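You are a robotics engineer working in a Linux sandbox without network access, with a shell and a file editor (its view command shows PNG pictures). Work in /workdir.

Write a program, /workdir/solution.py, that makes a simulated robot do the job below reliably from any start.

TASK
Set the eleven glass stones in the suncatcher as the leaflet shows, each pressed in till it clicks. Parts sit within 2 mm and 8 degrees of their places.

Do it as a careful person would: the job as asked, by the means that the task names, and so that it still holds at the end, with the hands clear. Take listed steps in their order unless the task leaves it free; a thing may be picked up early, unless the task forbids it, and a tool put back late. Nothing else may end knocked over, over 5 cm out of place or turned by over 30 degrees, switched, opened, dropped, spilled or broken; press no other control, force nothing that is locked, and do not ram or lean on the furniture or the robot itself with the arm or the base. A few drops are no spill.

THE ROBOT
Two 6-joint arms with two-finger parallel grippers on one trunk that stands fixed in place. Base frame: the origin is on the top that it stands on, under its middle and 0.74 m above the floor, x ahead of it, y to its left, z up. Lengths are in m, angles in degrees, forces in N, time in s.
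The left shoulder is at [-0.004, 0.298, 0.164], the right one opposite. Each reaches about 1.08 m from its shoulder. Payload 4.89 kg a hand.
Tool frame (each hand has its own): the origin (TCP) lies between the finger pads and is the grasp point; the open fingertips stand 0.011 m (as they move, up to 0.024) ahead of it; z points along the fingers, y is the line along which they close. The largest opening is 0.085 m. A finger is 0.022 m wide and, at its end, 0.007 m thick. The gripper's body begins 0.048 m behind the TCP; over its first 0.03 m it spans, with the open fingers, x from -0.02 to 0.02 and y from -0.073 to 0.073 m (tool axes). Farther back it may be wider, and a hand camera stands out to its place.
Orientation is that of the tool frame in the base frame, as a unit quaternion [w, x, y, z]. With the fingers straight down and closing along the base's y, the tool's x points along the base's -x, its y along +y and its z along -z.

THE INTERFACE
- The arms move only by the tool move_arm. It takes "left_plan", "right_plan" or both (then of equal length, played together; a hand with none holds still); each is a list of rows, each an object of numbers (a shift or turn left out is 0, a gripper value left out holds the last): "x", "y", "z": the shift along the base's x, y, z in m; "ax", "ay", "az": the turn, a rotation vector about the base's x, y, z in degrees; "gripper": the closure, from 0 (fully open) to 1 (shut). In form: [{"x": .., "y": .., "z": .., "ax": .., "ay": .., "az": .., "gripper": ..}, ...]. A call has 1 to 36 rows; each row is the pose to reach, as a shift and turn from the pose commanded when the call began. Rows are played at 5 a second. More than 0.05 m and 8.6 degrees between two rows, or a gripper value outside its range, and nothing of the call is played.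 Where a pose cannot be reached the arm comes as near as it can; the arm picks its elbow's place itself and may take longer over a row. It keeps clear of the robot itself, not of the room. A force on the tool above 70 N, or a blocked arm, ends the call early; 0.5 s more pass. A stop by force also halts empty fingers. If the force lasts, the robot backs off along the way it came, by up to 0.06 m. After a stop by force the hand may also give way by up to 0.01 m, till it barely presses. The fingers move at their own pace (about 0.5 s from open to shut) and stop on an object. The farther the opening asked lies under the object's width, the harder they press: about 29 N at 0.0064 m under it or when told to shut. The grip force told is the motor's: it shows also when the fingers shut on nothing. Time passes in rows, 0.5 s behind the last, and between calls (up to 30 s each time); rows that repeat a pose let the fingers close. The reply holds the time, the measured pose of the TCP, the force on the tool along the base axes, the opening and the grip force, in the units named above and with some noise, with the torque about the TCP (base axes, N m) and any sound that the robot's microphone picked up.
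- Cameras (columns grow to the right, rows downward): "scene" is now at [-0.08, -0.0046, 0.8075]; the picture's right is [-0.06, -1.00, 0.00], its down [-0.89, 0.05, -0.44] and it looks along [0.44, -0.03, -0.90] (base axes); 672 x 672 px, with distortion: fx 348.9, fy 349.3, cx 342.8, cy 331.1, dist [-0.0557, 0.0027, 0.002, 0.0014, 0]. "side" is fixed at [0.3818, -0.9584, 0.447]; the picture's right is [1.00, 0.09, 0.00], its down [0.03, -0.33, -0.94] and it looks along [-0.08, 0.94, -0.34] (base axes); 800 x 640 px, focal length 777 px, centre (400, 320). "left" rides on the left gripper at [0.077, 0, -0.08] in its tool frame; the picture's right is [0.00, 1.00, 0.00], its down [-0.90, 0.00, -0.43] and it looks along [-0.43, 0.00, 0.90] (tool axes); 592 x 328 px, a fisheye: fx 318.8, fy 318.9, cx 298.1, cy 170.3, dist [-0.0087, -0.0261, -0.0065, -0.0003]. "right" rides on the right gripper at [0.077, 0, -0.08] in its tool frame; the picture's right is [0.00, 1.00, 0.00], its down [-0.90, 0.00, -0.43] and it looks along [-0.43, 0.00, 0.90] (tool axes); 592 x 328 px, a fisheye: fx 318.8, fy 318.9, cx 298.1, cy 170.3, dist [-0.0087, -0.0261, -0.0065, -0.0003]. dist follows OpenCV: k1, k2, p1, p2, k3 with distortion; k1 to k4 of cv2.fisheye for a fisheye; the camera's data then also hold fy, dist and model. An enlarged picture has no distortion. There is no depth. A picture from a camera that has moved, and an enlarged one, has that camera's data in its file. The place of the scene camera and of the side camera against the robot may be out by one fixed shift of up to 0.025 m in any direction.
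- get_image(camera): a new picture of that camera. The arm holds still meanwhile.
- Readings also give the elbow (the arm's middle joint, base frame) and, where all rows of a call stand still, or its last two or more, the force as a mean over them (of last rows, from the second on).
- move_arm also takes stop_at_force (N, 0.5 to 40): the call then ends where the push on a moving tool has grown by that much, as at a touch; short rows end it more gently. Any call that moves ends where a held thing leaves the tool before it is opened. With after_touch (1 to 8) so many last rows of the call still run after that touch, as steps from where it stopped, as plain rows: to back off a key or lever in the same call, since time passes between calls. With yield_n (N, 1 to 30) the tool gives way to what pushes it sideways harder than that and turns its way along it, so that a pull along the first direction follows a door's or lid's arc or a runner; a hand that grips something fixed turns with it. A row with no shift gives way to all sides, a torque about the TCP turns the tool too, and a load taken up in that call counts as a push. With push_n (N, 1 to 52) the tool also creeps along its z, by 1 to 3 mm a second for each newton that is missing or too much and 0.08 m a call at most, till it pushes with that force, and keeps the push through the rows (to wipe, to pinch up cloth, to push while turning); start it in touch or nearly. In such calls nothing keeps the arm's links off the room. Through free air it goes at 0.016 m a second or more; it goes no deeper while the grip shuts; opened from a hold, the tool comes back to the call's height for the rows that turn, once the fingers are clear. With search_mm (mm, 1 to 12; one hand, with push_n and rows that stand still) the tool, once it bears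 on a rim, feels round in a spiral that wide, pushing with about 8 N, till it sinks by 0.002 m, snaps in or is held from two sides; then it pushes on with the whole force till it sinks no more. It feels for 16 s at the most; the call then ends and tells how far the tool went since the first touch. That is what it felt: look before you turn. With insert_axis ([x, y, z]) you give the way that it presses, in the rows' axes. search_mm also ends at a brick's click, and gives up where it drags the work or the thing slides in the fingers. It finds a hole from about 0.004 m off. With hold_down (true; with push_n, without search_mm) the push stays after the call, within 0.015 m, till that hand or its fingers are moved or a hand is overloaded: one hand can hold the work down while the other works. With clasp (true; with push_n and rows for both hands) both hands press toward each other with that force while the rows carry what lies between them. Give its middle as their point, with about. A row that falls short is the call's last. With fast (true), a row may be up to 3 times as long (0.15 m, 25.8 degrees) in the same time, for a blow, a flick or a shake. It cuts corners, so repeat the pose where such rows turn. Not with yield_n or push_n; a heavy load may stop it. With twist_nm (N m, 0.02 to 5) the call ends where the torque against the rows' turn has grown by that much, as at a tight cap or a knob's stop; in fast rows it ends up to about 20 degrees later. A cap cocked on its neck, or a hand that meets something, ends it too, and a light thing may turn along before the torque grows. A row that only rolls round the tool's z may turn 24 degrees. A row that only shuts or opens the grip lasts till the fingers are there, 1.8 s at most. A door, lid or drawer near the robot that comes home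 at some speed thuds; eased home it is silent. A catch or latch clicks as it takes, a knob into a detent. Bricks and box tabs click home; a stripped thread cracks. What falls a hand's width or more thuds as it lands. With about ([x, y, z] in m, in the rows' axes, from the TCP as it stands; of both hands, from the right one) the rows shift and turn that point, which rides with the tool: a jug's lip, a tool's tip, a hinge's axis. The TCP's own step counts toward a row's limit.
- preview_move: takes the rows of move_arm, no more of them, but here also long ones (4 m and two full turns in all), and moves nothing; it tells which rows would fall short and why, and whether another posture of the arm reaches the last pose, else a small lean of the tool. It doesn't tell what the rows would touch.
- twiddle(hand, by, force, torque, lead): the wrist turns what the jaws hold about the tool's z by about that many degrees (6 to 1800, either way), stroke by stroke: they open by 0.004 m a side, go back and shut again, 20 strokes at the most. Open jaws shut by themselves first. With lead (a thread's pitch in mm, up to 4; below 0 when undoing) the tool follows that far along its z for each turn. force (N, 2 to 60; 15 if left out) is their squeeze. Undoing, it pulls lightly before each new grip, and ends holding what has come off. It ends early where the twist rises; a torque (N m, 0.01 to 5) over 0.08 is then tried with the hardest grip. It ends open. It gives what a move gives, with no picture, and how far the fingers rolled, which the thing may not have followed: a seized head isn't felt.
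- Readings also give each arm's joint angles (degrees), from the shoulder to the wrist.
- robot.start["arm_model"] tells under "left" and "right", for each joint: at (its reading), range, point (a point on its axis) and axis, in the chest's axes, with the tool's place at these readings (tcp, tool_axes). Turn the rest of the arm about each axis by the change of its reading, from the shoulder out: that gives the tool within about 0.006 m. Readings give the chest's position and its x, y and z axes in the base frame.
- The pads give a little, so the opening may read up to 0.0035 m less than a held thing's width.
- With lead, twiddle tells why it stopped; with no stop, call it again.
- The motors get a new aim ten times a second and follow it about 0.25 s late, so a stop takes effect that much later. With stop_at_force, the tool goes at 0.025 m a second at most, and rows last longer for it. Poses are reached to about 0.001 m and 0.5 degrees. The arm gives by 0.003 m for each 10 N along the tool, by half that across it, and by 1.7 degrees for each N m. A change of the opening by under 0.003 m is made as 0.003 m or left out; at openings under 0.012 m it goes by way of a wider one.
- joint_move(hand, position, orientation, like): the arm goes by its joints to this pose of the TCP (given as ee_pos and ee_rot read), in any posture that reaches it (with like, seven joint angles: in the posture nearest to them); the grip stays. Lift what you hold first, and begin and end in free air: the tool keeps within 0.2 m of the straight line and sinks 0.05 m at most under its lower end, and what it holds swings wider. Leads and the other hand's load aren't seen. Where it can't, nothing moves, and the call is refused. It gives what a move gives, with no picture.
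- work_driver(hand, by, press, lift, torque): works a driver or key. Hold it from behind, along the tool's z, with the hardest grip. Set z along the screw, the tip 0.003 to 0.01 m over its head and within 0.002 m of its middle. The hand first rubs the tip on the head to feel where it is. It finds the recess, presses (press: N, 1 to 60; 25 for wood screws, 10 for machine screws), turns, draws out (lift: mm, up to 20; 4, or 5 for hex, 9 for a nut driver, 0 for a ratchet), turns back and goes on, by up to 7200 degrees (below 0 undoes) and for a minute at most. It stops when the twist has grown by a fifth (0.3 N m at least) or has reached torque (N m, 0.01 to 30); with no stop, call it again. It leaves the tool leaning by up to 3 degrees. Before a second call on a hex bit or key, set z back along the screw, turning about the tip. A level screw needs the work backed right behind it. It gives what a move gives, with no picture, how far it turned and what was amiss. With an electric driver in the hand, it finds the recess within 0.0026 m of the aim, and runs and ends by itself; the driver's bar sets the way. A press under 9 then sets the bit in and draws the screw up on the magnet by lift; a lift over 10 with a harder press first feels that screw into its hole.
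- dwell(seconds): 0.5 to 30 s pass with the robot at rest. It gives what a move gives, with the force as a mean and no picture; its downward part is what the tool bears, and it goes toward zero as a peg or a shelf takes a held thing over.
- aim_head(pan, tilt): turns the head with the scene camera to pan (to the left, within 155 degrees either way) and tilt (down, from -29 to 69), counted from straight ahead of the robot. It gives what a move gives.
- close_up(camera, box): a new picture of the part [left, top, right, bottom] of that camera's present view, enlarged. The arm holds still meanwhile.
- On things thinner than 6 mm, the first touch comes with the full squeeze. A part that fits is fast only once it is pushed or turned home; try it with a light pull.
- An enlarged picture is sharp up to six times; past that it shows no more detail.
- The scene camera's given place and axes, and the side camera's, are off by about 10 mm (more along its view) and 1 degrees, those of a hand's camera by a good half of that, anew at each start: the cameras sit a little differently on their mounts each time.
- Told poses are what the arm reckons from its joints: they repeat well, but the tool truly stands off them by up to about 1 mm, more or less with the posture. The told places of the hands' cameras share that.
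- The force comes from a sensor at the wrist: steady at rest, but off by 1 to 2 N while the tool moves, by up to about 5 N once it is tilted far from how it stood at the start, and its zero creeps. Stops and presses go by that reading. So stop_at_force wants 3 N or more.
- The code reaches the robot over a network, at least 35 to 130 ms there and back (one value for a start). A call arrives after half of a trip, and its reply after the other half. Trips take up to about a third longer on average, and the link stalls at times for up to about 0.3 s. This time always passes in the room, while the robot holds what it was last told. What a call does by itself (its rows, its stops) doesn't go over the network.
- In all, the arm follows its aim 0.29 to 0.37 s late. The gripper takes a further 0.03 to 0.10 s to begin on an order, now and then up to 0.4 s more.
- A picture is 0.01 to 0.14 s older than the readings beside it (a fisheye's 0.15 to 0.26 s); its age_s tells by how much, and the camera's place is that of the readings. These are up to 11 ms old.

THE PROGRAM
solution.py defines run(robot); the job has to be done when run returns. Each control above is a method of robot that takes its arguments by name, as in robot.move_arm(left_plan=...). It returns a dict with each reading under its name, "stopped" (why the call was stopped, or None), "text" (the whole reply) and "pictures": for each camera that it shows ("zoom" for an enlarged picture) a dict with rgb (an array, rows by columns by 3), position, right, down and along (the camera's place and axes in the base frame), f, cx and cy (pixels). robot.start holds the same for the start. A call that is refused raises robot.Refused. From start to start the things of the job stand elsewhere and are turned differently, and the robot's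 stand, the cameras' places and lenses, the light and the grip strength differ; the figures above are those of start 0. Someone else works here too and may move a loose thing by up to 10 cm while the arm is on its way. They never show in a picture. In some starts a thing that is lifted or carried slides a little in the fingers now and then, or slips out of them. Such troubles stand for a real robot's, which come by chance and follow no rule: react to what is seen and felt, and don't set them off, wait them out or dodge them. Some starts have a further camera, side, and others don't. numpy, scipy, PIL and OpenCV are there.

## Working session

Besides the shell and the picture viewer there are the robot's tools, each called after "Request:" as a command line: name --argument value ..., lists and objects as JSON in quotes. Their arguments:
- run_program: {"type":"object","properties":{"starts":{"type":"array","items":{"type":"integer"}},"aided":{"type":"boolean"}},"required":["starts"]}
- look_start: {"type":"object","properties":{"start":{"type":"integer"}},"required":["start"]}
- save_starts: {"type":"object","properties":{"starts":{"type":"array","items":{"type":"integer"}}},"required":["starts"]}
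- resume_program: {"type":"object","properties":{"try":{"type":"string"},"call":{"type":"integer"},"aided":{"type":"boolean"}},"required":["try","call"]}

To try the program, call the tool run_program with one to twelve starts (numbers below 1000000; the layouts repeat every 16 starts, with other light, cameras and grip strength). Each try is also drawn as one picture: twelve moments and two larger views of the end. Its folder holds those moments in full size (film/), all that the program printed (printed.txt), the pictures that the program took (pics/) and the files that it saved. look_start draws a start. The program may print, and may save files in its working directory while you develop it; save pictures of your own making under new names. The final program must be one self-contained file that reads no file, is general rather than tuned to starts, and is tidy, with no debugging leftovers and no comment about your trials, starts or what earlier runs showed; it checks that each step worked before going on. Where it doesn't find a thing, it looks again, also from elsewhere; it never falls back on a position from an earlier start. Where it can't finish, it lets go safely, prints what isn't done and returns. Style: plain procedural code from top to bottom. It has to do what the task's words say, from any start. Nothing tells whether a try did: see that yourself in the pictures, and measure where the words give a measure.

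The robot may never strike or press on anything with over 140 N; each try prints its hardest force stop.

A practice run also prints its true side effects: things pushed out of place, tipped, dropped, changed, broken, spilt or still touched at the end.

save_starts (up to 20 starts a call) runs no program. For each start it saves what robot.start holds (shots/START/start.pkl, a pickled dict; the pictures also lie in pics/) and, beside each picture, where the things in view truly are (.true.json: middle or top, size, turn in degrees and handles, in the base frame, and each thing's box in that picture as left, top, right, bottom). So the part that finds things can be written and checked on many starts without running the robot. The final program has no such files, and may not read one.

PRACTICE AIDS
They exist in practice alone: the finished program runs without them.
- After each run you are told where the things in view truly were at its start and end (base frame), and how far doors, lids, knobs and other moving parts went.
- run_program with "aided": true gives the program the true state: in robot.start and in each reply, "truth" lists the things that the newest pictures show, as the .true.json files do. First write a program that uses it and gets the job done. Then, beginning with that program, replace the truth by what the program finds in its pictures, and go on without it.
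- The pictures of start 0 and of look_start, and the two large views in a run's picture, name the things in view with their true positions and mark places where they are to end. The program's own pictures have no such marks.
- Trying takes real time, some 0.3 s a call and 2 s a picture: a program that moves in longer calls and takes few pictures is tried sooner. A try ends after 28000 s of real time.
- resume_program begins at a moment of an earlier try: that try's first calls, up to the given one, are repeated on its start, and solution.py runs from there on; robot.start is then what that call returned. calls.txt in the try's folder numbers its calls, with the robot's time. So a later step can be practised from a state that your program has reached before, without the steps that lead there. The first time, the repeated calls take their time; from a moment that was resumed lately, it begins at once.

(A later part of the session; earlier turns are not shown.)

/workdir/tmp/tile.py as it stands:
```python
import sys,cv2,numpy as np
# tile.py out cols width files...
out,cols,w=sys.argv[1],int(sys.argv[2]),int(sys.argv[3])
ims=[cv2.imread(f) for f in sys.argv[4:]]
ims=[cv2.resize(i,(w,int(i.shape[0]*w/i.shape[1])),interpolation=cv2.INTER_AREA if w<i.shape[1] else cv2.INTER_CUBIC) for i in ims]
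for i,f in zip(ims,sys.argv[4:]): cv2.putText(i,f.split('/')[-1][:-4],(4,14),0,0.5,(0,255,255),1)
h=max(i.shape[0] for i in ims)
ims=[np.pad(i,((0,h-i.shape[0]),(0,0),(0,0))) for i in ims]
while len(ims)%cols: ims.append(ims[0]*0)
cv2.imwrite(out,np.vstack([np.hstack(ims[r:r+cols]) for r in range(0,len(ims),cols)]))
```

```bash
cd /workdir; ls runs/018_start111/pics/*.png | head -14; cd tmp; python3 tile.py t.png 2 640 $(ls ../runs/018_start111/pics/*_left.png | sed -n 3,6p); ls ../runs/018_start109/pics/*.png | wc -l; ls ../runs/018_start109/pics/*.png | sort -t/ -k5 -n | sed -n 14,60p | xargs -n1 basename | tr '\n' ' '
```

```text
runs/018_start111/pics/000_left.png
runs/018_start111/pics/000_right.png
runs/018_start111/pics/000_scene.png
runs/018_start111/pics/000_side.png
runs/018_start111/pics/007_left.png
runs/018_start111/pics/010_left.png
runs/018_start111/pics/012_left.png
runs/018_start111/pics/015_left.png
runs/018_start111/pics/017_left.png
runs/018_start111/pics/021_zoom.png
runs/018_start111/pics/024_zoom.png
runs/018_start111/pics/028_zoom.png
runs/018_start111/pics/031_zoom.png
runs/018_start111/pics/035_zoom.png
582
035_zoom.png 038_zoom.png 043_zoom.png 047_zoom.png 051_zoom.png 059_zoom.png 063_zoom.png 075_zoom.png 079_zoom.png 083_zoom.png 091_zoom.png 094_zoom.png 106_zoom.png 110_zoom.png 114_zoom.png 121_zoom.png 133_zoom.png 136_zoom.png 141_zoom.png 150_left.png 152_left.png 154_left.png 156_left.png 159_left.png 162_zoom.png 166_zoom.png 170_zoom.png 174_zoom.png 181_zoom.png 184_zoom.png 192_zoom.png 200_zoom.png 211_zoom.png 214_zoom.png 219_zoom.png 225_zoom.png 229_zoom.png 236_zoom.png 247_zoom.png 250_zoom.png 255_zoom.png 261_zoom.png 264_zoom.png 272_zoom.png 283_zoom.png 286_zoom.png 290_zoom.png 
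```

View /workdir/tmp/t.png

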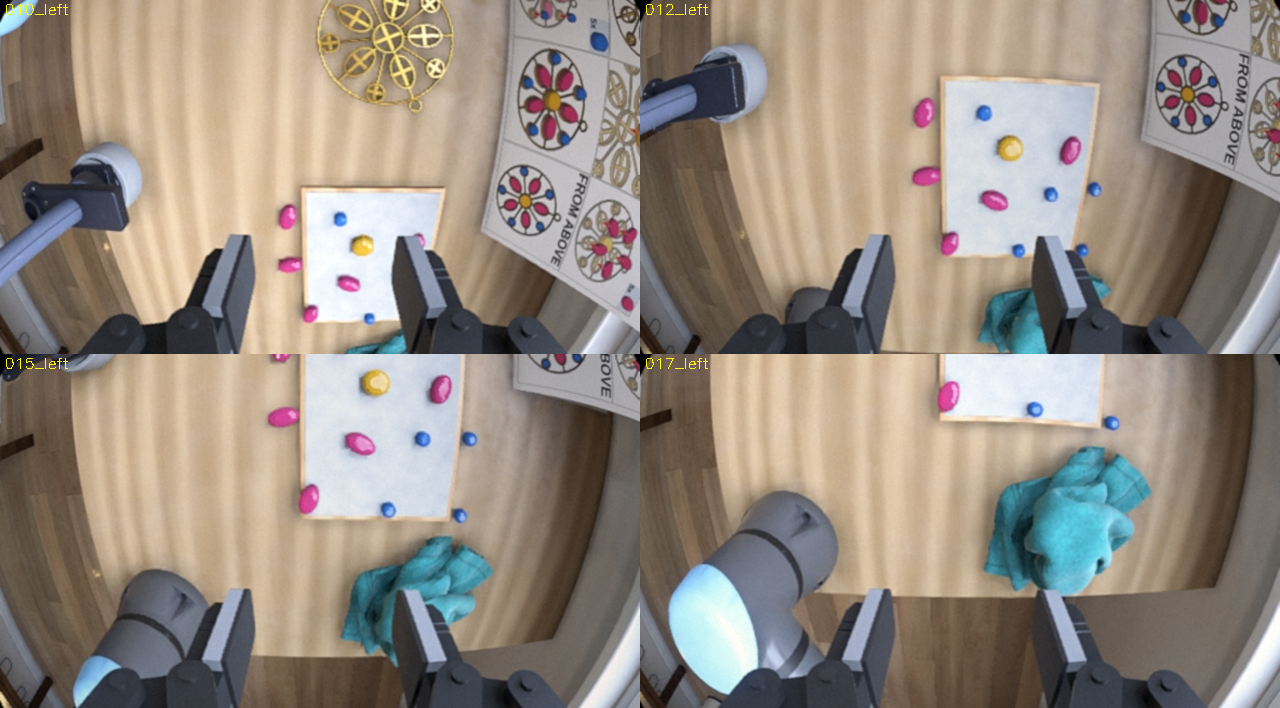

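```bash
cd /workdir && wc -l src/*.py && cat src/10_head.py src/30_pictures.py src/40_frame.py
```

```text
  142 src/10_head.py
  106 src/30_pictures.py
  162 src/40_frame.py
  211 src/45_stones.py
  190 src/50_map.py
  128 src/60_moves.py
  145 src/70_look.py
  177 src/80_handle.py
  264 src/90_main.py
 1525 total
"""Set the eleven glass stones in the suncatcher.

The left hand does the work and its camera does the seeing. The program surveys the table,
calibrates the camera on the frame and then fills the settings in the leaflet's order: the
large stone, the five ovals, the five small ones, each dome up and pressed until it snaps.
A stone that lies tipped or upside down is first turned over and set down again. A frame
that lies too near the arm's foot is slid within reach, and slid back if that was far.
After a step that did not work out, the table is looked over again from another side.

A pose is a pair (position, rotation matrix) in the base frame. Lengths are in metres.
"""
from functools import lru_cache
from types import SimpleNamespace

import cv2
import numpy as np
from scipy.ndimage import map_coordinates
from scipy.optimize import least_squares
from scipy.spatial.transform import Rotation

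# The stones: semi-axes, and rings of 16 corners as (share of the semi-axes, inset, height).
STONE_AXES = {"large": (0.015, 0.015), "oval": (0.018, 0.011), "small": (0.0085, 0.0085)}
STONE_RINGS = [(1, 0.0011, 0), (1, 0, 0.0011), (1, 0, 0.0108), (0.82, 0, 0.0136), (0.46, 0, 0.0154)]
STONE_MIDDLE = 0.008  # a stone's pose is that of this point above its flat back
WALL_TOP, STONE_TOP = STONE_RINGS[2][2], STONE_RINGS[4][2]
OUTLINE_BLUR = -0.08  # mm by which a stone looks larger than it is

# The frame: settings in the leaflet's order as (kind, distance from the middle, bearing).
SETTINGS = ([("large", 0.0, 0)] + [("oval", 0.043, 72 * k) for k in range(5)]
            + [("small", 0.066, 72 * k + 36) for k in range(5)])
BEZEL_GAP, BEZEL_WALL, BEZEL_TOP = 0.00035, 0.0028, 0.0065
BAR_HALF, BAR_TOP, WIRE, RING = 0.00205, 0.0033, 0.00155, 0.078
SEAT = 0.003  # height of a set stone's back

# The things around the work.
BOARD = (0.19, 0.25, 0.008)
LEAFLET = (0.193, 0.42, 0.265)
ROBOT_PARTS = [((0.005, 0.0), 0.05, 0.14),  # the head's foot, its pole and the right arm's foot
               ((-0.02, 0.0), 0.025, 0.8),  # as (centre, radius, top)
               ((0.06, -0.42), 0.085, 0.3)]

# The hand and its camera, in the tool frame.
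MAX_OPENING = 0.085
CAMERA_AT = np.array([0.077, 0.0, -0.08])
CAMERA_AXES = np.array([[0, -0.9025, -0.4307], [1, 0, 0], [0, -0.4307, 0.9025]])
FINGERS_DOWN = np.diag([-1.0, 1.0, -1.0])
FINGER_HALF = 0.011
UP = np.array([0.0, 0.0, 1.0])

# The left arm: where its first two axes meet, its wrist's three lengths, and how near to and
# far from the shoulder the wrist may come.
SHOULDER = np.array([0.06, 0.42, 0.164])
WRIST = (0.242, 0.1, 0.134)
SPAN = (0.168, 0.8)

# How the hand works.
SAFE_HEIGHT = 0.34  # of the TCP, above all that stands on the table
SWEEPS = [(0.3, -90, (0.24, 0.1, -0.04, -0.18, -0.3)),  # rows of survey pictures as (x, yaw, ys)
          (0.24, -90, (0.27, 0.14, 0.01, -0.12, -0.25)),
          (0.34, 90, (0.2, 0.07, -0.06, -0.19, -0.3))]
APPROACH, HOVER = 0.03, 0.03  # above a stone before taking it, above a setting for the last look
LEANS = np.arange(-50, 46, 5)
PRESS, FIRM_PRESS = 28, 33  # N
FRAME_SEEN = 0.2  # the least share of the frame's edges that a good fit finds
STONE_MISFIT = {"large": 0.55, "oval": 0.4, "small": 0.4}  # mm; yellow stands out least against the brass

# The map of the table: its corner, its cell and its size (rows along x, columns along y).
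MAP_CORNER, CELL, MAP_SHAPE = np.array([-0.1, -0.64]), 0.001, (900, 1240)

job = SimpleNamespace()  # the robot and all that is known so far


class Setback(Exception):
    """A step did not work out. The program looks again and tries anew."""


# ---------------------------------------------------------------- geometry

def turn(axis, degrees):
    axis = np.asarray(axis, float)
    return Rotation.from_rotvec(axis / np.linalg.norm(axis) * degrees, degrees=True).as_matrix()


def rotvec(rot):
    return Rotation.from_matrix(rot).as_rotvec(degrees=True)


def from_rotvec(degrees):
    return Rotation.from_rotvec(degrees, degrees=True).as_matrix()


def unit(v):
    return v / (np.linalg.norm(v, axis=-1, keepdims=True) + 1e-12)


def angle_between(a, b):
    return np.degrees(np.arccos(np.clip(unit(a) @ unit(b), -1, 1)))


def swing(a, b):
    """The smallest turn that takes direction a to direction b, as a rotation vector."""
    return unit(np.cross(a, b)) * angle_between(a, b)


def hand_down(yaw, lean=0.0):
    """Fingers down. At yaw 0 the camera is on the robot's side; a lean lowers the camera."""
    return turn(UP, yaw) @ turn([0, 1, 0], -lean) @ FINGERS_DOWN


def compose(a, b):
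    return a[0] + a[1] @ b[0], a[1] @ b[1]


def invert(pose):
    return -pose[1].T @ pose[0], pose[1].T


def place(pose, points):
    return points @ pose[1].T + pose[0]


def shifted(pose, by):
    return pose[0] + by, pose[1]


def circle(n):
    t = np.arange(n) * 2 * np.pi / n
    return np.c_[np.cos(t), np.sin(t)]


def stone_corners(kind):
    axes = np.array(STONE_AXES[kind])
    return np.vstack([np.c_[circle(16) * (axes * share - inset), np.full(16, z - STONE_MIDDLE)]
                      for share, inset, z in STONE_RINGS])


def setting_pose(index):
    """The pose of the stone that is set in this setting, in the frame's own axes."""
    _, distance, bearing = SETTINGS[index]
    rot = turn(UP, bearing)
    return rot @ [distance, 0, SEAT + STONE_MIDDLE], rot


# ---------------------------------------------------------------- pictures

def make_view(picture):
    """A picture with its camera's data and, per pixel, how well it shows each colour."""
    axes = np.c_[picture["right"], picture["down"], picture["along"]]
    logs = np.log(cv2.GaussianBlur(picture["rgb"].astype(np.float32), (0, 0), 0.7) + 6)
    u, v = logs[..., 0] - logs[..., 1], logs[..., 1] - logs[..., 2]
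    gold = np.minimum(v - 1.3 * u, 0.5 + 4 * u)
    gold -= np.median(gold[np.abs(gold) < 0.3])
    return SimpleNamespace(
        told=(np.array(picture["position"], float), Rotation.from_matrix(axes).as_matrix()),
        f=picture["f"], centre=np.array([picture["cx"], picture["cy"]]),
        dist=picture["dist"] if picture.get("model") == "fisheye" else None,
        size=np.array(u.shape[::-1]), logs=logs, gold=gold,
        colour={"large": gold - 0.2,
                "oval": np.minimum(u - v - 0.45, 3 * (u + v) + 0.3),
                "small": np.minimum(-u - v - 0.35, 3 * (0.35 * u - v))})


def hand_pose(view):
    """Where the hand was when it took the picture."""
    rot = view.told[1] @ Rotation.from_matrix(CAMERA_AXES).as_matrix().T
    return view.told[0] - job.told_offset - rot @ CAMERA_AT, rot


def camera_pose(view, mount=None):
    """The camera's pose; the mount is its error: a shift in mm and a turn in degrees."""
    mount = job.mount if mount is None else mount
    position, rot = view.told
    return position - job.told_offset + rot @ mount[:3] / 1000, rot @ from_rotvec(mount[3:])


def to_pixels(view, camera, points):
    local = (points - camera[0]) @ camera[1]
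    flat = local[..., :2] / np.maximum(local[..., 2:], 1e-4)
    if view.dist is not None:
        radius = np.linalg.norm(flat, axis=-1, keepdims=True) + 1e-9
        t = np.minimum(np.arctan(radius), 1.25)
        flat = flat / radius * t * np.polyval([*view.dist[::-1], 1], t * t)
    return flat * view.f + view.centre


def to_rays(view, camera, pixels):
    flat = (pixels - view.centre) / view.f
    if view.dist is not None:
        radius = np.linalg.norm(flat, axis=-1, keepdims=True) + 1e-9
        t = radius
        for _ in range(6):
            t = radius / np.polyval([*view.dist[::-1], 1], t * t)
        flat = flat / radius * np.tan(t)
    return unit(np.concatenate([flat, np.ones_like(flat[..., :1])], axis=-1) @ camera[1].T)


def to_level(view, pixels, height):
    """The points at this height that these pixels show."""
    camera = camera_pose(view)
    rays = to_rays(view, camera, pixels)
    return camera[0] + rays * (height - camera[0][2]) / np.minimum(rays[..., 2:], -1e-3)


def sample(image, pixels):
    return map_coordinates(image, [pixels[..., 1], pixels[..., 0]], order=1, cval=np.nan)


def in_clear_view(view, pixels):
    """Which pixels lie inside the picture and, in a whole one, beside the fingers."""
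    inside = ((pixels > 1) & (pixels < view.size - 2)).all(axis=-1)
    if view.dist is None:
        return inside
    across = np.abs(pixels[..., 0] - view.centre[0])
    return inside & (across < 270) & (pixels[..., 1] < 185)


def grid(corner, shape, cell):
    return np.moveaxis(np.mgrid[:shape[0], :shape[1]], 0, -1) * cell + corner


def top_view(views, layer, cells, height):
    """A layer of the pictures, laid flat on these cells; NaN where no picture shows them."""
    points = np.dstack([cells, np.full(cells.shape[:2], height)])
    result = np.full(cells.shape[:2], np.nan, np.float32)
    nearest = np.full(cells.shape[:2], np.inf)
    for view in views:
        camera = camera_pose(view)
        pixels = to_pixels(view, camera, points)
        distance = np.linalg.norm(points - camera[0], axis=-1)
        better = in_clear_view(view, pixels) & (distance < nearest)
        result[better], nearest[better] = sample(layer(view), pixels[better]), distance[better]
    return result


def best_match(image, cells, reach, pattern, yaws, method):
    """Slide and turn pattern(x, y) over a top view. Gives the best score and (x, y, yaw)."""
    cell = cells[1, 0, 0] - cells[0, 0, 0]
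    half = round(reach / cell)
    patch = grid(-half * cell, (2 * half + 1, 2 * half + 1), cell)
    best = (-np.inf, None)
    for yaw in yaws:
        local = patch @ turn(UP, yaw)[:2, :2]
        scores = cv2.matchTemplate(image, pattern(local[..., 0], local[..., 1]).astype(np.float32), method)
        row, column = np.unravel_index(np.argmax(scores), scores.shape)
        if scores[row, column] > best[0]:
            best = (scores[row, column], np.r_[cells[row + half, column + half], yaw])
    return best


# ---------------------------------------------------------------- seeing the frame

def frame_height(x, y, filled):
    """The top of the frame and its set stones at points in its own axes; 0 where it is open."""
    radius = np.hypot(x, y)
    top = np.where(np.abs(radius - RING) < WIRE, 2 * WIRE, 0.0)
    for index, (kind, distance, bearing) in enumerate(SETTINGS):
        cos, sin = np.cos(np.radians(bearing)), np.sin(np.radians(bearing))
        u, v = cos * x + sin * y - distance, cos * y - sin * x
        a, b = STONE_AXES[kind]
        inner = np.hypot(u / (a + BEZEL_GAP), v / (b + BEZEL_GAP)) < 1
        outer = np.hypot(u / (a + BEZEL_WALL), v / (b + BEZEL_WALL)) < 1
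        if distance:
            spoke = (np.abs(v) < WIRE) & (u > -distance) & (radius > 0.018) & (radius < RING)
            top = np.where(spoke & ~outer, np.maximum(top, 2 * WIRE), top)
        top = np.where(outer & ~inner, BEZEL_TOP, top)
        bars = np.minimum(np.abs(u), np.abs(v)) if distance else radius / 4
        top = np.where(inner & (bars < BAR_HALF), BAR_TOP, top)
        if index in filled:
            top = np.where(inner, SEAT + 2 * STONE_MIDDLE, top)
    return top


@lru_cache(maxsize=32)
def relief(filled):
    cells = grid(-0.09, (451, 451), 0.0004)
    return frame_height(cells[..., 0], cells[..., 1], filled)


def relief_at(points, filled):
    return map_coordinates(relief(frozenset(filled)), np.moveaxis((points + 0.09) / 0.0004, -1, 0), order=0)


def frame_edges():
    """Points on the frame's walls: x, y, the outward normal, bottom, top, and a wire's radius."""
    rows = []

    def add(points, normals, bearing, low, high, radius=0.0):
        rot = turn(UP, bearing)[:2, :2]
        normals = unit(np.broadcast_to(normals, points.shape))
        rows.append(np.c_[points @ rot.T, normals @ rot.T, np.tile([low, high, radius], (len(points), 1))])

    along_bar = np.r_[np.linspace(-0.9, -0.35, 4), np.linspace(0.35, 0.9, 4)][:, None]
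    for kind, distance, bearing in SETTINGS:
        middle, ring = np.array([distance, 0]), circle(48)
        outer, inner = np.add(STONE_AXES[kind], BEZEL_WALL), np.add(STONE_AXES[kind], BEZEL_GAP)
        add(middle + ring * outer, ring * outer[::-1], bearing, 0, BEZEL_TOP)
        add(middle + ring * inner, -ring * inner[::-1], bearing, 0, BEZEL_TOP - 0.0003)
        for side in np.array([[1, 0], [-1, 0], [0, 1], [0, -1]] if distance else []):
            add(middle + along_bar * side[::-1] * inner + side * BAR_HALF, side, bearing, 0, BAR_TOP)
        if kind == "small":
            spoke = np.c_[np.linspace(0.021, 0.052, 10), np.zeros(10)]
            for side in (-1, 1):
                add(spoke, [0, side], bearing, WIRE, WIRE, WIRE)
    for side in (-1, 1):
        add(circle(130) * RING, circle(130) * side, 0, WIRE, WIRE, WIRE)
    return np.vstack(rows)


def frame_outline(edges, eye):
    """Where these walls end against the table as seen from eye, and the way out from there."""
    points, normals = edges[:, [0, 1, 4]], np.c_[edges[:, 2:4], np.zeros(len(edges))]
    sight = eye - points
    points[:, 2] = np.where((sight * normals).sum(axis=1) > 0, edges[:, 4], edges[:, 5])
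    outward = unit(np.cross(np.cross(UP, normals), sight))
    return points + outward * edges[:, 6:], outward


def frame_pose(frame):
    """The frame's pose from its x, y, z in mm and its yaw."""
    return frame[:3] / 1000, turn(UP, frame[3])


def match_frame_edges(view, frame, reach):
    """Look for each visible edge within reach (mm) of where it should be."""
    camera = compose(invert(frame_pose(frame)), camera_pose(view))
    edges = frame_edges()
    points, outward = frame_outline(edges, camera[0])
    beside, pixels = points + 0.0008 * outward, to_pixels(view, camera, points)
    visible = in_clear_view(view, pixels)
    sight = (camera[0] - beside) / (camera[0] - beside)[:, 2:]
    for z in np.r_[0.0002:0.007:0.001, 0.009:0.02:0.002]:
        visible &= relief_at((beside + sight * (z - beside[:, 2:]))[:, :2], job.filled) < z
    per_mm = (to_pixels(view, camera, beside) - pixels) / 0.8
    steps = np.linspace(-reach, reach, 41)
    values = sample(view.gold, pixels[:, None] + per_mm[:, None] * steps[:, None]) - 0.2
    falls = (values[:, :-1] > 0) & (values[:, 1:] <= 0)
    nearest = np.where(falls, np.abs(steps[:-1]), np.inf).argmin(axis=1)
    found = np.flatnonzero(visible & falls.any(axis=1))
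    before, after = values[found, nearest[found]], values[found, nearest[found] + 1]
    shift = steps[nearest[found]] + (steps[1] - steps[0]) * before / (before - after)
    per_mm = per_mm[found]
    return SimpleNamespace(view=view, edges=edges[found], expected=visible.sum(),
                           pixels=pixels[found] + per_mm * shift[:, None],
                           gauge=per_mm / (per_mm ** 2).sum(axis=1, keepdims=True))


def fit_frame(views, frame, with_mount=False):
    """Fit the frame's pose, and on request the camera's mount, to the edges in close views.

    Gives the pose and the share of the expected edges that lie where the fit puts them.
    """
    def errors(x, matches):
        mount = x[4:] if with_mount else job.mount
        parts = []
        for m in matches:
            camera = compose(invert(frame_pose(x[:4])), camera_pose(m.view, mount))
            pixels = to_pixels(m.view, camera, frame_outline(m.edges, camera[0])[0])
            parts.append(((pixels - m.pixels) * m.gauge).sum(axis=1))
        priors = [np.full(400, x[2]), x[4:7] / 30, x[7:] / 3] if with_mount else [np.full(4, x[2] / 2)]
        return np.concatenate(parts + priors)

    x = np.r_[frame, job.mount] if with_mount else np.array(frame)
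    for reach in (3, 3, 2, 1.5, 1):
        matches = [match_frame_edges(view, x[:4], reach) for view in views]
        x = least_squares(errors, x, args=(matches,), loss="soft_l1", f_scale=reach / 8, max_nfev=8).x
        if with_mount:
            job.mount = x[4:]
    close = np.abs(errors(x, matches)[:sum(len(m.edges) for m in matches)]) < 0.35
    return x[:4], close.sum() / max(sum(m.expected for m in matches), 150)


def spot_frame(views, cells, heights, yaws):
    """The frame's rough pose by its pattern, with the height at which the pattern fits best."""
    def layer(view):
        stones = np.maximum(view.colour["oval"], view.colour["small"]) if len(job.filled) > 1 else 0
        return np.clip(np.maximum(view.gold - 0.1, stones), 0, 0.4)

    def pattern(x, y):
        return cv2.GaussianBlur(np.float32(frame_height(x, y, job.filled) > 0), (0, 0), 0.8)

    beside_leaflet = leaflet_height(cells) == 0
    found = []
    for height in heights:
        image = np.nan_to_num(top_view(views, layer, cells, height + 0.004)) * beside_leaflet
        image = image + np.float32(0.02 * (np.indices(image.shape).sum(axis=0) % 2))
        score, (x, y, yaw) = best_match(image, cells, 0.088, pattern, yaws, cv2.TM_CCOEFF_NORMED)
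        found.append((score, np.array([x * 1000, y * 1000, height * 1000, yaw])))
    return max(found, key=lambda item: item[0])


def calibrate(views, frame):
    """Find the camera's mount and the frame's pose together from close views all round."""
    cells = grid(frame[:2] / 1000 - 0.13, (131, 131), 0.002)
    marks = np.c_[circle(8) * 0.05, np.zeros(8)]
    pixels = []
    for view in views:
        _, seen = spot_frame([view], cells, np.arange(-0.015, 0.016, 0.005), frame[3] + np.arange(-8, 9, 2))
        pixels.append(to_pixels(view, camera_pose(view), place(frame_pose(seen), marks)))

    def errors(x):
        points = place(frame_pose(x[:4]), marks)
        parts = [(to_pixels(view, camera_pose(view, x[4:]), points) - seen).ravel() * 200 / view.f
                 for view, seen in zip(views, pixels)]
        return np.concatenate(parts + [np.full(20, x[2]), x[4:7] / 8, x[7:] / 0.5])

    x = least_squares(errors, np.r_[frame, job.mount], loss="soft_l1").x
    job.mount = x[4:]
    frame, _ = fit_frame(views, x[:4], with_mount=True)
    return fit_frame(views, frame, with_mount=True)
```

```bash
cd /workdir && cat src/45_stones.py src/50_map.py
```

```text
# ---------------------------------------------------------------- seeing the stones

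def seat_pose(index):
    """The pose of the stone that is set in this setting."""
    return compose(frame_pose(job.frame), setting_pose(index))


def set_stones():
    """The kinds and poses of the stones that are set."""
    return [(SETTINGS[index][0], seat_pose(index)) for index in sorted(job.filled)]


def empty_settings():
    return [index for index in range(len(SETTINGS)) if index not in job.filled]


def on_frame(point):
    return np.linalg.norm(point[:2] - job.frame[:2] / 1000) < RING + 0.012


def setting_under(kind, pose):
    """The open setting in whose mouth a stone with this pose stands, or None."""
    for index in empty_settings():
        off, rot = compose(invert(seat_pose(index)), pose)
        square = angle_between(rot[:, 2], UP) < 8 and (kind != "oval" or abs(rot[0, 0]) > 0.98)
        if SETTINGS[index][0] == kind and square and np.hypot(*off[:2]) < 0.002 and abs(off[2]) < 0.0028:
            return index
    return None


def disc(radius):
    size = 2 * max(round(radius), 1) + 1
    return cv2.getStructuringElement(cv2.MORPH_ELLIPSE, (size, size))


def brass_mask(view, per_mm):
    """The pixels that may show the frame. Its loop hangs beyond any one of the ovals."""
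    pixels = grid(0, view.gold.shape, 1)[..., ::-1]
    mask = np.zeros(view.gold.shape, bool)
    for z in (0.0, BAR_TOP - 0.0002, BEZEL_TOP - 0.0002):
        local = place(invert(frame_pose(job.frame)), to_level(view, pixels, z))[..., :2]
        mask |= relief_at(local, ()) > z
    for middle, radius in [(0, 0.018)] + [(way * (RING + 0.009), 0.014) for way in circle(5)]:
        mask |= np.linalg.norm(local - middle, axis=-1) < radius
    return cv2.dilate(np.uint8(mask), disc(0.8 * per_mm))


def colour_mask(view, kind, per_mm):
    """The pixels of this kind of stone. Against the brass only a deep yellow counts."""
    mask = np.uint8(view.colour[kind] > 0)
    if kind == "large":
        deep = cv2.morphologyEx(np.uint8(view.gold > 0.65), cv2.MORPH_OPEN, disc(1.2 * per_mm))
        mask = np.where(brass_mask(view, per_mm), deep, mask)
    return cv2.morphologyEx(mask, cv2.MORPH_OPEN, disc(0.3 * per_mm))


def seen_empty(view):
    """Those of the filled settings that this picture shows without their stone's colour."""
    camera, empty = camera_pose(view), set()
    for index, (kind, pose) in zip(sorted(job.filled), set_stones()):
        points = np.vstack([stone_corners(kind)[32:] * [share, share, 1] for share in (0.5, 0.7, 0.9)])
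        mask = colour_mask(view, kind, view.f / 1000 / np.linalg.norm(pose[0] - camera[0]))
        if sample(np.float32(mask), to_pixels(view, camera, place(pose, points))).mean() < 0.05:
            empty.add(index)
    return empty


def hidden(camera, point):
    """Whether the leaflet or the robot stands between the camera and the point."""
    line = point + np.linspace(0, 1, 200)[:, None] * (camera[0] - point)
    return bool((np.maximum(leaflet_height(line[:, :2]), robot_height(line[:, :2])) > line[:, 2]).any())


def spot_stones(views):
    """The loose stones in these pictures, each with its kind, rough place and footprint."""
    seen = []
    for view in views:
        camera = camera_pose(view)
        taken = np.zeros(view.gold.shape, np.uint8)
        for kind, pose in set_stones():
            corners = to_pixels(view, camera, place(pose, stone_corners(kind)))
            cv2.fillConvexPoly(taken, cv2.convexHull(np.int32(np.round(corners))), 1)
        per_mm = view.f / 1000 / camera[0][2]
        free = 1 - cv2.dilate(taken, disc(2 * per_mm))
        for kind in sorted({SETTINGS[index][0] for index in empty_settings()}):
            mask = colour_mask(view, kind, per_mm) & free
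            for contour in cv2.findContours(mask, cv2.RETR_EXTERNAL, cv2.CHAIN_APPROX_NONE)[0]:
                pixels = cv2.convexHull(contour)[:, 0].astype(float)
                rough = to_level(view, pixels.mean(axis=0), STONE_MIDDLE)
                if len(pixels) < 5 or not in_clear_view(view, pixels).all() or not on_table(rough):
                    continue
                height = height_at(job.ground, rough[None], limit=BOARD[2])[0] + STONE_MIDDLE
                footprint = to_level(view, pixels, height)[:, :2]
                middle, sides, _ = cv2.minAreaRect(np.float32(footprint))
                share = cv2.contourArea(np.float32(footprint)) / (np.pi * np.prod(STONE_AXES[kind]))
                point = np.r_[middle, height]
                if 0.4 < share < 4 and min(sides) > 0.009 and not hidden(camera, point):
                    seen.append(SimpleNamespace(kind=kind, at=point, footprint=footprint, share=share,
                                                slant=angle_between(camera[0] - point, UP)))
    stones = []
    for stone in sorted(seen, key=lambda s: s.slant):
        if stone.slant < 45 and all(other.kind != stone.kind or np.linalg.norm(other.at - stone.at) > 0.016
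                                    for other in stones):
            stones.append(stone)
    return stones


def tangent_planes(view, kind, near, others):
    """Planes through the camera that touch the outline of the stone near this point.

    Parts of the outline that run into other stones or out of the picture are left out.
    Gives rows of (outward normal, offset), or None if no such stone is in the picture.
    """
    camera = camera_pose(view)
    middle = to_pixels(view, camera, near)
    per_mm = view.f / 1000 / np.linalg.norm(near - camera[0])
    pixels = grid(0, view.gold.shape, 1)[..., ::-1]
    distance = np.linalg.norm(pixels - middle, axis=-1) / per_mm
    own = distance < 1000 * STONE_AXES[kind][0] + 16
    for other in others:
        own &= distance * per_mm < np.linalg.norm(pixels - to_pixels(view, camera, other), axis=-1)
    mask = colour_mask(view, kind, per_mm)
    count, labels = cv2.connectedComponents(mask & own)
    votes = np.bincount(labels[distance < 1000 * STONE_AXES[kind][0]], minlength=count + 1)[1:]
    if votes.max() < 40 * per_mm ** 2:
        return None
    blob = np.uint8(labels == 1 + votes.argmax())
    outline = np.vstack(cv2.findContours(blob, cv2.RETR_EXTERNAL, cv2.CHAIN_APPROX_NONE)[0])[:, 0]
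    foreign = (mask > 0) & ~own
    for name in {"oval", "small"} - {kind}:
        foreign |= view.colour[name] > 0.35
    foreign[[0, -1]] = foreign[:, [0, -1]] = True
    foreign = cv2.dilate(np.uint8(foreign), disc(0.8 * per_mm))
    outward = circle(64)
    touch = outline[(outline @ outward.T).argmax(axis=0)]
    usable = foreign[touch[:, 1], touch[:, 0]] == 0
    if usable.sum() < 20:
        return None
    touch, outward = touch[usable].astype(float), outward[usable]
    sideways = outward[:, ::-1] * [1, -1]
    normals = unit(np.cross(to_rays(view, camera, touch), to_rays(view, camera, touch + sideways)))
    normals *= np.sign((normals * to_rays(view, camera, touch + outward)).sum(axis=1, keepdims=True))
    return np.c_[normals, normals @ camera[0]]


def fit_stone(kind, planes, positions, rots, stiffness):
    """Move the stone from each of these poses till it touches the planes.

    stiffness (6 by 6, on the shift in mm and the turn in degrees) holds it to where it began.
    Gives the poses and their misfits in mm. An outline that falls short of the stone, as
    where it glints or is partly hidden, counts for less than one that reaches past it.
    """
    corners, normals = stone_corners(kind), planes[:, :3]
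    start_positions, start_rots = positions, rots
    for scale in np.geomspace(2, 0.15, 30):
        touching = corners[(normals @ rots @ corners.T).argmax(axis=2)] @ rots.transpose(0, 2, 1)
        gaps = (((touching + positions[:, None]) * normals).sum(axis=2) - planes[:, 3]) * 1000 + OUTLINE_BLUR
        weights = 1 / (1 + (gaps / np.where(gaps > 0, scale, 2 * scale)) ** 2)
        slopes = np.dstack([np.broadcast_to(normals, touching.shape),
                            np.radians(np.cross(touching, normals)) * 1000])
        weighted = (slopes * weights[..., None]).transpose(0, 2, 1)
        moved = np.c_[(positions - start_positions) * 1000, rotvec(rots @ start_rots.transpose(0, 2, 1))]
        steps = -np.linalg.solve(weighted @ slopes + stiffness + 0.01 * np.eye(6),
                                 weighted @ gaps[..., None] + stiffness @ moved[..., None])[..., 0]
        positions, rots = positions + steps[:, :3] / 1000, from_rotvec(steps[:, 3:]) @ rots
    return positions, rots, np.minimum(np.abs(gaps), np.where(gaps > 0, 0.8, 2)).mean(axis=1)


def facet_evidence(views, kind, pose):
    """The share of the ring edges that face the camera in this pose and that the pictures show.

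    The outline alone hardly tells a stone that lies dome up from one that lies dome down.
    """
    rings = place(pose, stone_corners(kind)).reshape(-1, 16, 3)
    along = rings - np.roll(rings, 1, axis=1)
    middles = rings - along / 2
    padded = np.concatenate([np.tile(rings[0].mean(axis=0), (1, 16, 1)), middles,
                             np.tile(rings[-1].mean(axis=0), (1, 16, 1))])
    facets = unit(np.cross(along, [middles - padded[:-2], padded[2:] - middles]))
    evidence = [np.zeros(1)]
    for view in views:
        camera = camera_pose(view)
        sight = unit(camera[0] - middles)
        facing = ((facets * sight).sum(axis=-1) > 0.25).all(axis=0)
        across = unit(np.cross(along, sight))[facing] * 0.00035
        pixels = to_pixels(view, camera, middles[facing] + np.multiply.outer([-3, -1, 1, 3], across))
        steps = np.linalg.norm([np.diff(sample(view.logs[..., c], pixels), axis=0) for c in range(3)], axis=0)
        evidence.append(np.clip((steps[1] - np.minimum(steps[0], steps[2])) / 0.06, 0, 1))
    return np.nanmean(np.concatenate(evidence))


def lying_pose(kind, views, planes, near):
    """How a loose stone lies: its pose and the misfit. It has to rest on something."""
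    leans = [np.eye(3), turn([1, 0, 0], 180)] + [turn([*axis, 0], tilt) for axis in circle(8)
                                                 for tilt in (30, 90, 140)]
    spins = (0, 45, 90, 135) if kind == "oval" else (0, 11)
    rots = np.array([lean @ turn(UP, spin) for lean in leans for spin in spins])
    positions, rots, misfits = fit_stone(kind, planes, np.tile(near, (len(rots), 1)), rots, np.zeros((6, 6)))
    doubts = []
    for pose in zip(positions, rots):
        lowest = place(pose, stone_corners(kind))[:, 2].min()
        floating = 0 if on_frame(near) else min(abs(lowest), abs(lowest - BOARD[2]), 0.003)
        doubts.append(20 * floating + 0.015 * (angle_between(pose[1][:, 2], UP) > 6)
                      - 0.6 * facet_evidence(views, kind, pose))
    best = np.argmin(misfits + doubts)
    rot = rots[best]
    for level in (UP, -UP):
        if angle_between(rot[:, 2], level) < 5:
            rot = from_rotvec(swing(rot[:, 2], level)) @ rot
    return (positions[best], rot), misfits[best]

# ---------------------------------------------------------------- the map of the table

def table_cells():
    return grid(MAP_CORNER, np.floor_divide(MAP_SHAPE, 2), 2 * CELL)


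def in_axes_of(spot, cells):
    """The x and y of cells in the axes of a thing that stands at (x, y, yaw)."""
    return np.moveaxis((cells - spot[:2]) @ turn(UP, spot[2])[:2, :2], -1, 0)


def contrast(inside, outside):
    return inside / inside.sum() - outside / outside.sum()


def find_board_and_leaflet(views):
    """Both are pale rectangles on the wood. The leaflet's spot is the middle of its front edge."""
    cells = table_cells()
    warmth = top_view(views, lambda view: view.logs[..., 0] - view.logs[..., 2], cells, 0.004)
    gold = top_view(views, lambda view: view.gold, cells, 0.004)
    wood = np.median(warmth[(warmth > 0.25) & (np.abs(gold) < 0.25)])
    pale = np.nan_to_num(np.clip(1 - warmth / wood, 0, 1), nan=0.3).astype(np.float32)
    printed = np.maximum(pale, np.abs(gold) > 0.35)

    def leaflet(x, y):
        past_end = np.abs(y) - LEAFLET[1] / 2
        front = contrast((x > 0) & (x < 0.012) & (past_end < 0), (x < 0) & (x > -0.012) & (past_end < 0))
        face = contrast((x > 0) & (x < 0.1) & (past_end < 0), (x < 0) & (x > -0.03) & (past_end < 0))
        ends = contrast((x > 0) & (x < 0.05) & (past_end < 0) & (past_end > -0.02),
                        (x > 0) & (x < 0.05) & (past_end > 0) & (past_end < 0.02))
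        return (front + face + ends) / 3

    def board(x, y):
        past_edge = np.maximum(np.abs(x) - BOARD[0] / 2, np.abs(y) - BOARD[1] / 2) + 0.004
        return (contrast((past_edge < 0) & (past_edge > -0.008), (past_edge > 0) & (past_edge < 0.008))
                + contrast(past_edge < 0, (past_edge > 0) & (past_edge < 0.02))) / 2

    leaflet_score, job.leaflet = best_match(printed, cells, 0.24, leaflet, np.arange(-20, 21), cv2.TM_CCORR)
    board_score, job.board = best_match(pale, cells, 0.16, board, np.arange(-10, 11), cv2.TM_CCORR)
    return leaflet_score, board_score


def leaflet_height(cells):
    """The leaflet leans back from its front edge. Given with a margin."""
    x, y = in_axes_of(job.leaflet, cells)
    ramp = np.clip((x + 0.004) * 1.5, 0, LEAFLET[2] + 0.01)
    return np.where((np.abs(y) < LEAFLET[1] / 2 + 0.005) & (x < LEAFLET[0] + 0.04), ramp, 0.0)


def robot_height(cells):
    return np.max([top * (np.linalg.norm(cells - centre, axis=-1) < radius)
                   for centre, radius, top in ROBOT_PARTS], axis=0)


def on_table(point):
    return -0.03 < point[0] < 0.7 and abs(point[1]) < 0.58


def height_at(heights, points, limit=np.inf):
    cells = np.clip(np.round((points[:, :2] - MAP_CORNER) / CELL).astype(int), 0, np.subtract(MAP_SHAPE, 1))
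    return np.minimum(heights[cells[:, 0], cells[:, 1]], limit)


def map_ground(views):
    """The heights of all that stays where it is: board, leaflet, wall, cloths and the robot's own feet."""
    cells = table_cells()
    x, y = in_axes_of(job.board, cells)
    heights = BOARD[2] * ((np.abs(x) < BOARD[0] / 2 + 0.001) & (np.abs(y) < BOARD[1] / 2 + 0.001))
    dyed = top_view(views, lambda view: view.logs[..., 1:].max(axis=2) - view.logs[..., 0], cells, 0.005) > 0.3
    cloth = cv2.morphologyEx(np.uint8(dyed), cv2.MORPH_OPEN, disc(8))
    heaps = np.minimum(cv2.distanceTransform(cloth, cv2.DIST_L2, 5) * 2 * CELL * 1.5, 0.125)
    wall = 0.28 * (cells[..., 0] > job.leaflet[0] + LEAFLET[0] + 0.01)
    heights = np.maximum.reduce([heights, heaps, wall, leaflet_height(cells), robot_height(cells)])
    job.ground = np.kron(heights, np.ones((2, 2))).astype(np.float32)


def obstacles(without=None, with_frame=True):
    """The ground with the frame and the loose stones on it."""
    heights = job.ground.copy()
    if with_frame and job.frame is not None:
        first = np.round((job.frame[:2] / 1000 - 0.09 - MAP_CORNER) / CELL).astype(int)
        patch = heights[first[0]:first[0] + 180, first[1]:first[1] + 180]
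        x, y = in_axes_of(job.frame[[0, 1, 3]] / [1000, 1000, 1], grid(MAP_CORNER + first * CELL, patch.shape, CELL))
        np.maximum(patch, relief_at(np.dstack([x, y]), job.filled), out=patch)
    stones = np.zeros_like(heights)
    for stone in job.stones:
        if stone is not without:
            corners = np.int32(np.round((stone.footprint - MAP_CORNER) / CELL))[:, ::-1]
            cv2.fillConvexPoly(stones, cv2.convexHull(np.ascontiguousarray(corners)), stone.at[2] + 0.011)
    return np.maximum(heights, stones)


# ---------------------------------------------------------------- room for the arm

def tip_ahead(opening):
    """How far the fingertips stand ahead of the TCP."""
    return np.interp(opening, [0, 0.017, 0.03, 0.045, 0.06, 0.085], [0.024, 0.0243, 0.0235, 0.0218, 0.0188, 0.011])


def box_points(xs, ys, zs, step):
    ticks = [np.linspace(low, high, int(np.ceil((high - low) / step)) + 1) for low, high in (xs, ys, zs)]
    points = np.stack(np.meshgrid(*ticks, indexing="ij"), axis=-1)
    surface = np.ones(points.shape[:3], bool)
    surface[1:-1, 1:-1, 1:-1] = False
    return points[surface]


@lru_cache(maxsize=None)
def hand_points(opening, margin):
    """The hand's surface in the tool frame, widened by a margin that is larger further back."""
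    tip, pad, wide, more = tip_ahead(opening), opening / 2, FINGER_HALF + margin, 2.5 * margin
    half = np.vstack([
        box_points((-wide, wide), (pad, pad + 0.0075 + margin), (tip - 0.007, tip), 0.003),
        box_points((-wide, wide), (pad, pad + 0.0145 + margin), (tip - 0.037, tip - 0.012), 0.005),
        box_points((-0.016 - margin, 0.016 + margin), (0, pad + 0.03 + more), (-0.045, tip - 0.037), 0.009),
        box_points((-0.02 - more, 0.02 + more), (0, 0.073 + more), (-0.1, -0.04), 0.014)])
    body = np.vstack([np.c_[circle(16) * (0.039 + more), np.full(16, z)] for z in np.arange(-0.078, -0.22, -0.02)])
    plug = box_points((-0.055 - more, -0.03), (-0.02, 0.02), (-0.125, -0.083 + margin), 0.012)
    camera = box_points((-0.014 - more, 0.014 + more), (-0.008 - more, 0.02), (-0.035, -0.007 + more), 0.01)
    return np.vstack([half, half * [1, -1, 1], body, plug, place((CAMERA_AT, CAMERA_AXES), camera)])


def arm_posture(pose):
    """The arm's heading, the roll of its last joint, its span and the middles of its wrist's housings."""
    position, rot = pose
    third = position - WRIST[0] * rot[:, 2]
    out = third - SHOULDER
    heading = np.degrees(np.arctan2(out[1], out[0]) + np.arcsin(min(WRIST[2] / np.hypot(*out[:2]), 1)))
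    left = turn(UP, heading)[:, 1]
    ahead = unit(np.cross(rot[:, 2], left))
    second = third - WRIST[1] * ahead
    first = second + WRIST[2] * left
    roll = np.degrees(np.arctan2(ahead @ rot[:, 1], -ahead @ rot[:, 0]))
    return heading, roll, np.linalg.norm(first - SHOULDER), np.array([first, second, third])


def bowl(*rings):
    """The underside of a wrist housing, from rings given as (radius, depth)."""
    return np.vstack([np.c_[circle(12) * radius, np.full(12, -depth)] for radius, depth in rings])


def intrusion(pose, heights, opening, margin, spare=1):
    """How deep hand and wrist would reach into the map; infinite where the arm can't take the pose.

    A pose that is planned keeps some travel of the joints to spare for later corrections.
    """
    _, roll, span, housings = arm_posture(pose)
    if abs(roll) > 172 - 9 * spare or not SPAN[0] + 0.004 * (spare - 1) < span < SPAN[1] - 0.005 * spare:
        return np.inf
    points = np.vstack([place(pose, hand_points(round(opening, 3), margin)),
                        *(housings[:, None] + bowl((0.065, 0.02), (0.035, 0.06)))])
    caps = np.vstack(housings[:, None] + bowl((0.1, 0), (0.087, 0.05), (0.05, 0.087)))
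    return max((height_at(heights, points) - points[:, 2]).max(), (leaflet_height(caps[:, :2]) - caps[:, 2]).max())


def yaw_and_tilt(pose):
    """The hand's yaw, counted as its last joint can turn, and its tilt as a rotation vector."""
    tilt = swing(-UP, pose[1][:, 2])
    level = from_rotvec(-tilt) @ pose[1] @ FINGERS_DOWN
    heading = arm_posture(pose)[0]
    return np.r_[heading + (np.degrees(np.arctan2(level[1, 0], level[0, 0])) - heading + 180) % 360 - 180, tilt]


def between(start, goal, step, bow=0.0):
    """Poses along the way, the goal being the last. The way is straight or bows out ahead."""
    a, b = yaw_and_tilt(start), yaw_and_tilt(goal)
    length = np.linalg.norm(goal[0] - start[0]) + np.pi * abs(bow)
    count = int(max(length / step, (abs(b[0] - a[0]) + np.linalg.norm(b[1:] - a[1:])) / 8)) + 1
    poses = []
    for share in np.arange(1, count + 1) / count:
        angles = a + share * (b - a)
        position = start[0] + share * (goal[0] - start[0]) + [bow * np.sin(np.pi * share), 0, 0]
        poses.append((position, from_rotvec(angles[1:]) @ hand_down(angles[0])))
    return poses


def route(goal):
    """The way to a pose: up as far as is needed, across, and down. None if there is no way."""
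    start, heights = job.aim["left"], obstacles()
    step = 0.02 if job.held else 0.04
    for level in (0, 0.055, 0.07, 0.09, 0.12, 0.16, 0.2, 0.26, 0.32):
        up, over = [shifted(pose, UP * max(level - pose[0][2], 0)) for pose in (start, goal)]
        for bow in (0, 0.06, -0.06, 0.13):
            across = [up] + between(up, over, 0.015, bow)
            if all(intrusion(pose, heights, job.opening, 0.008, spare=0) < -0.012 for pose in across):
                rise = between(start, up, step) + [up] if level > start[0][2] else []
                sink = [over] + between(over, goal, step) if level > goal[0][2] else []
                return rise + between(up, over, step, bow) + sink
    return None
```

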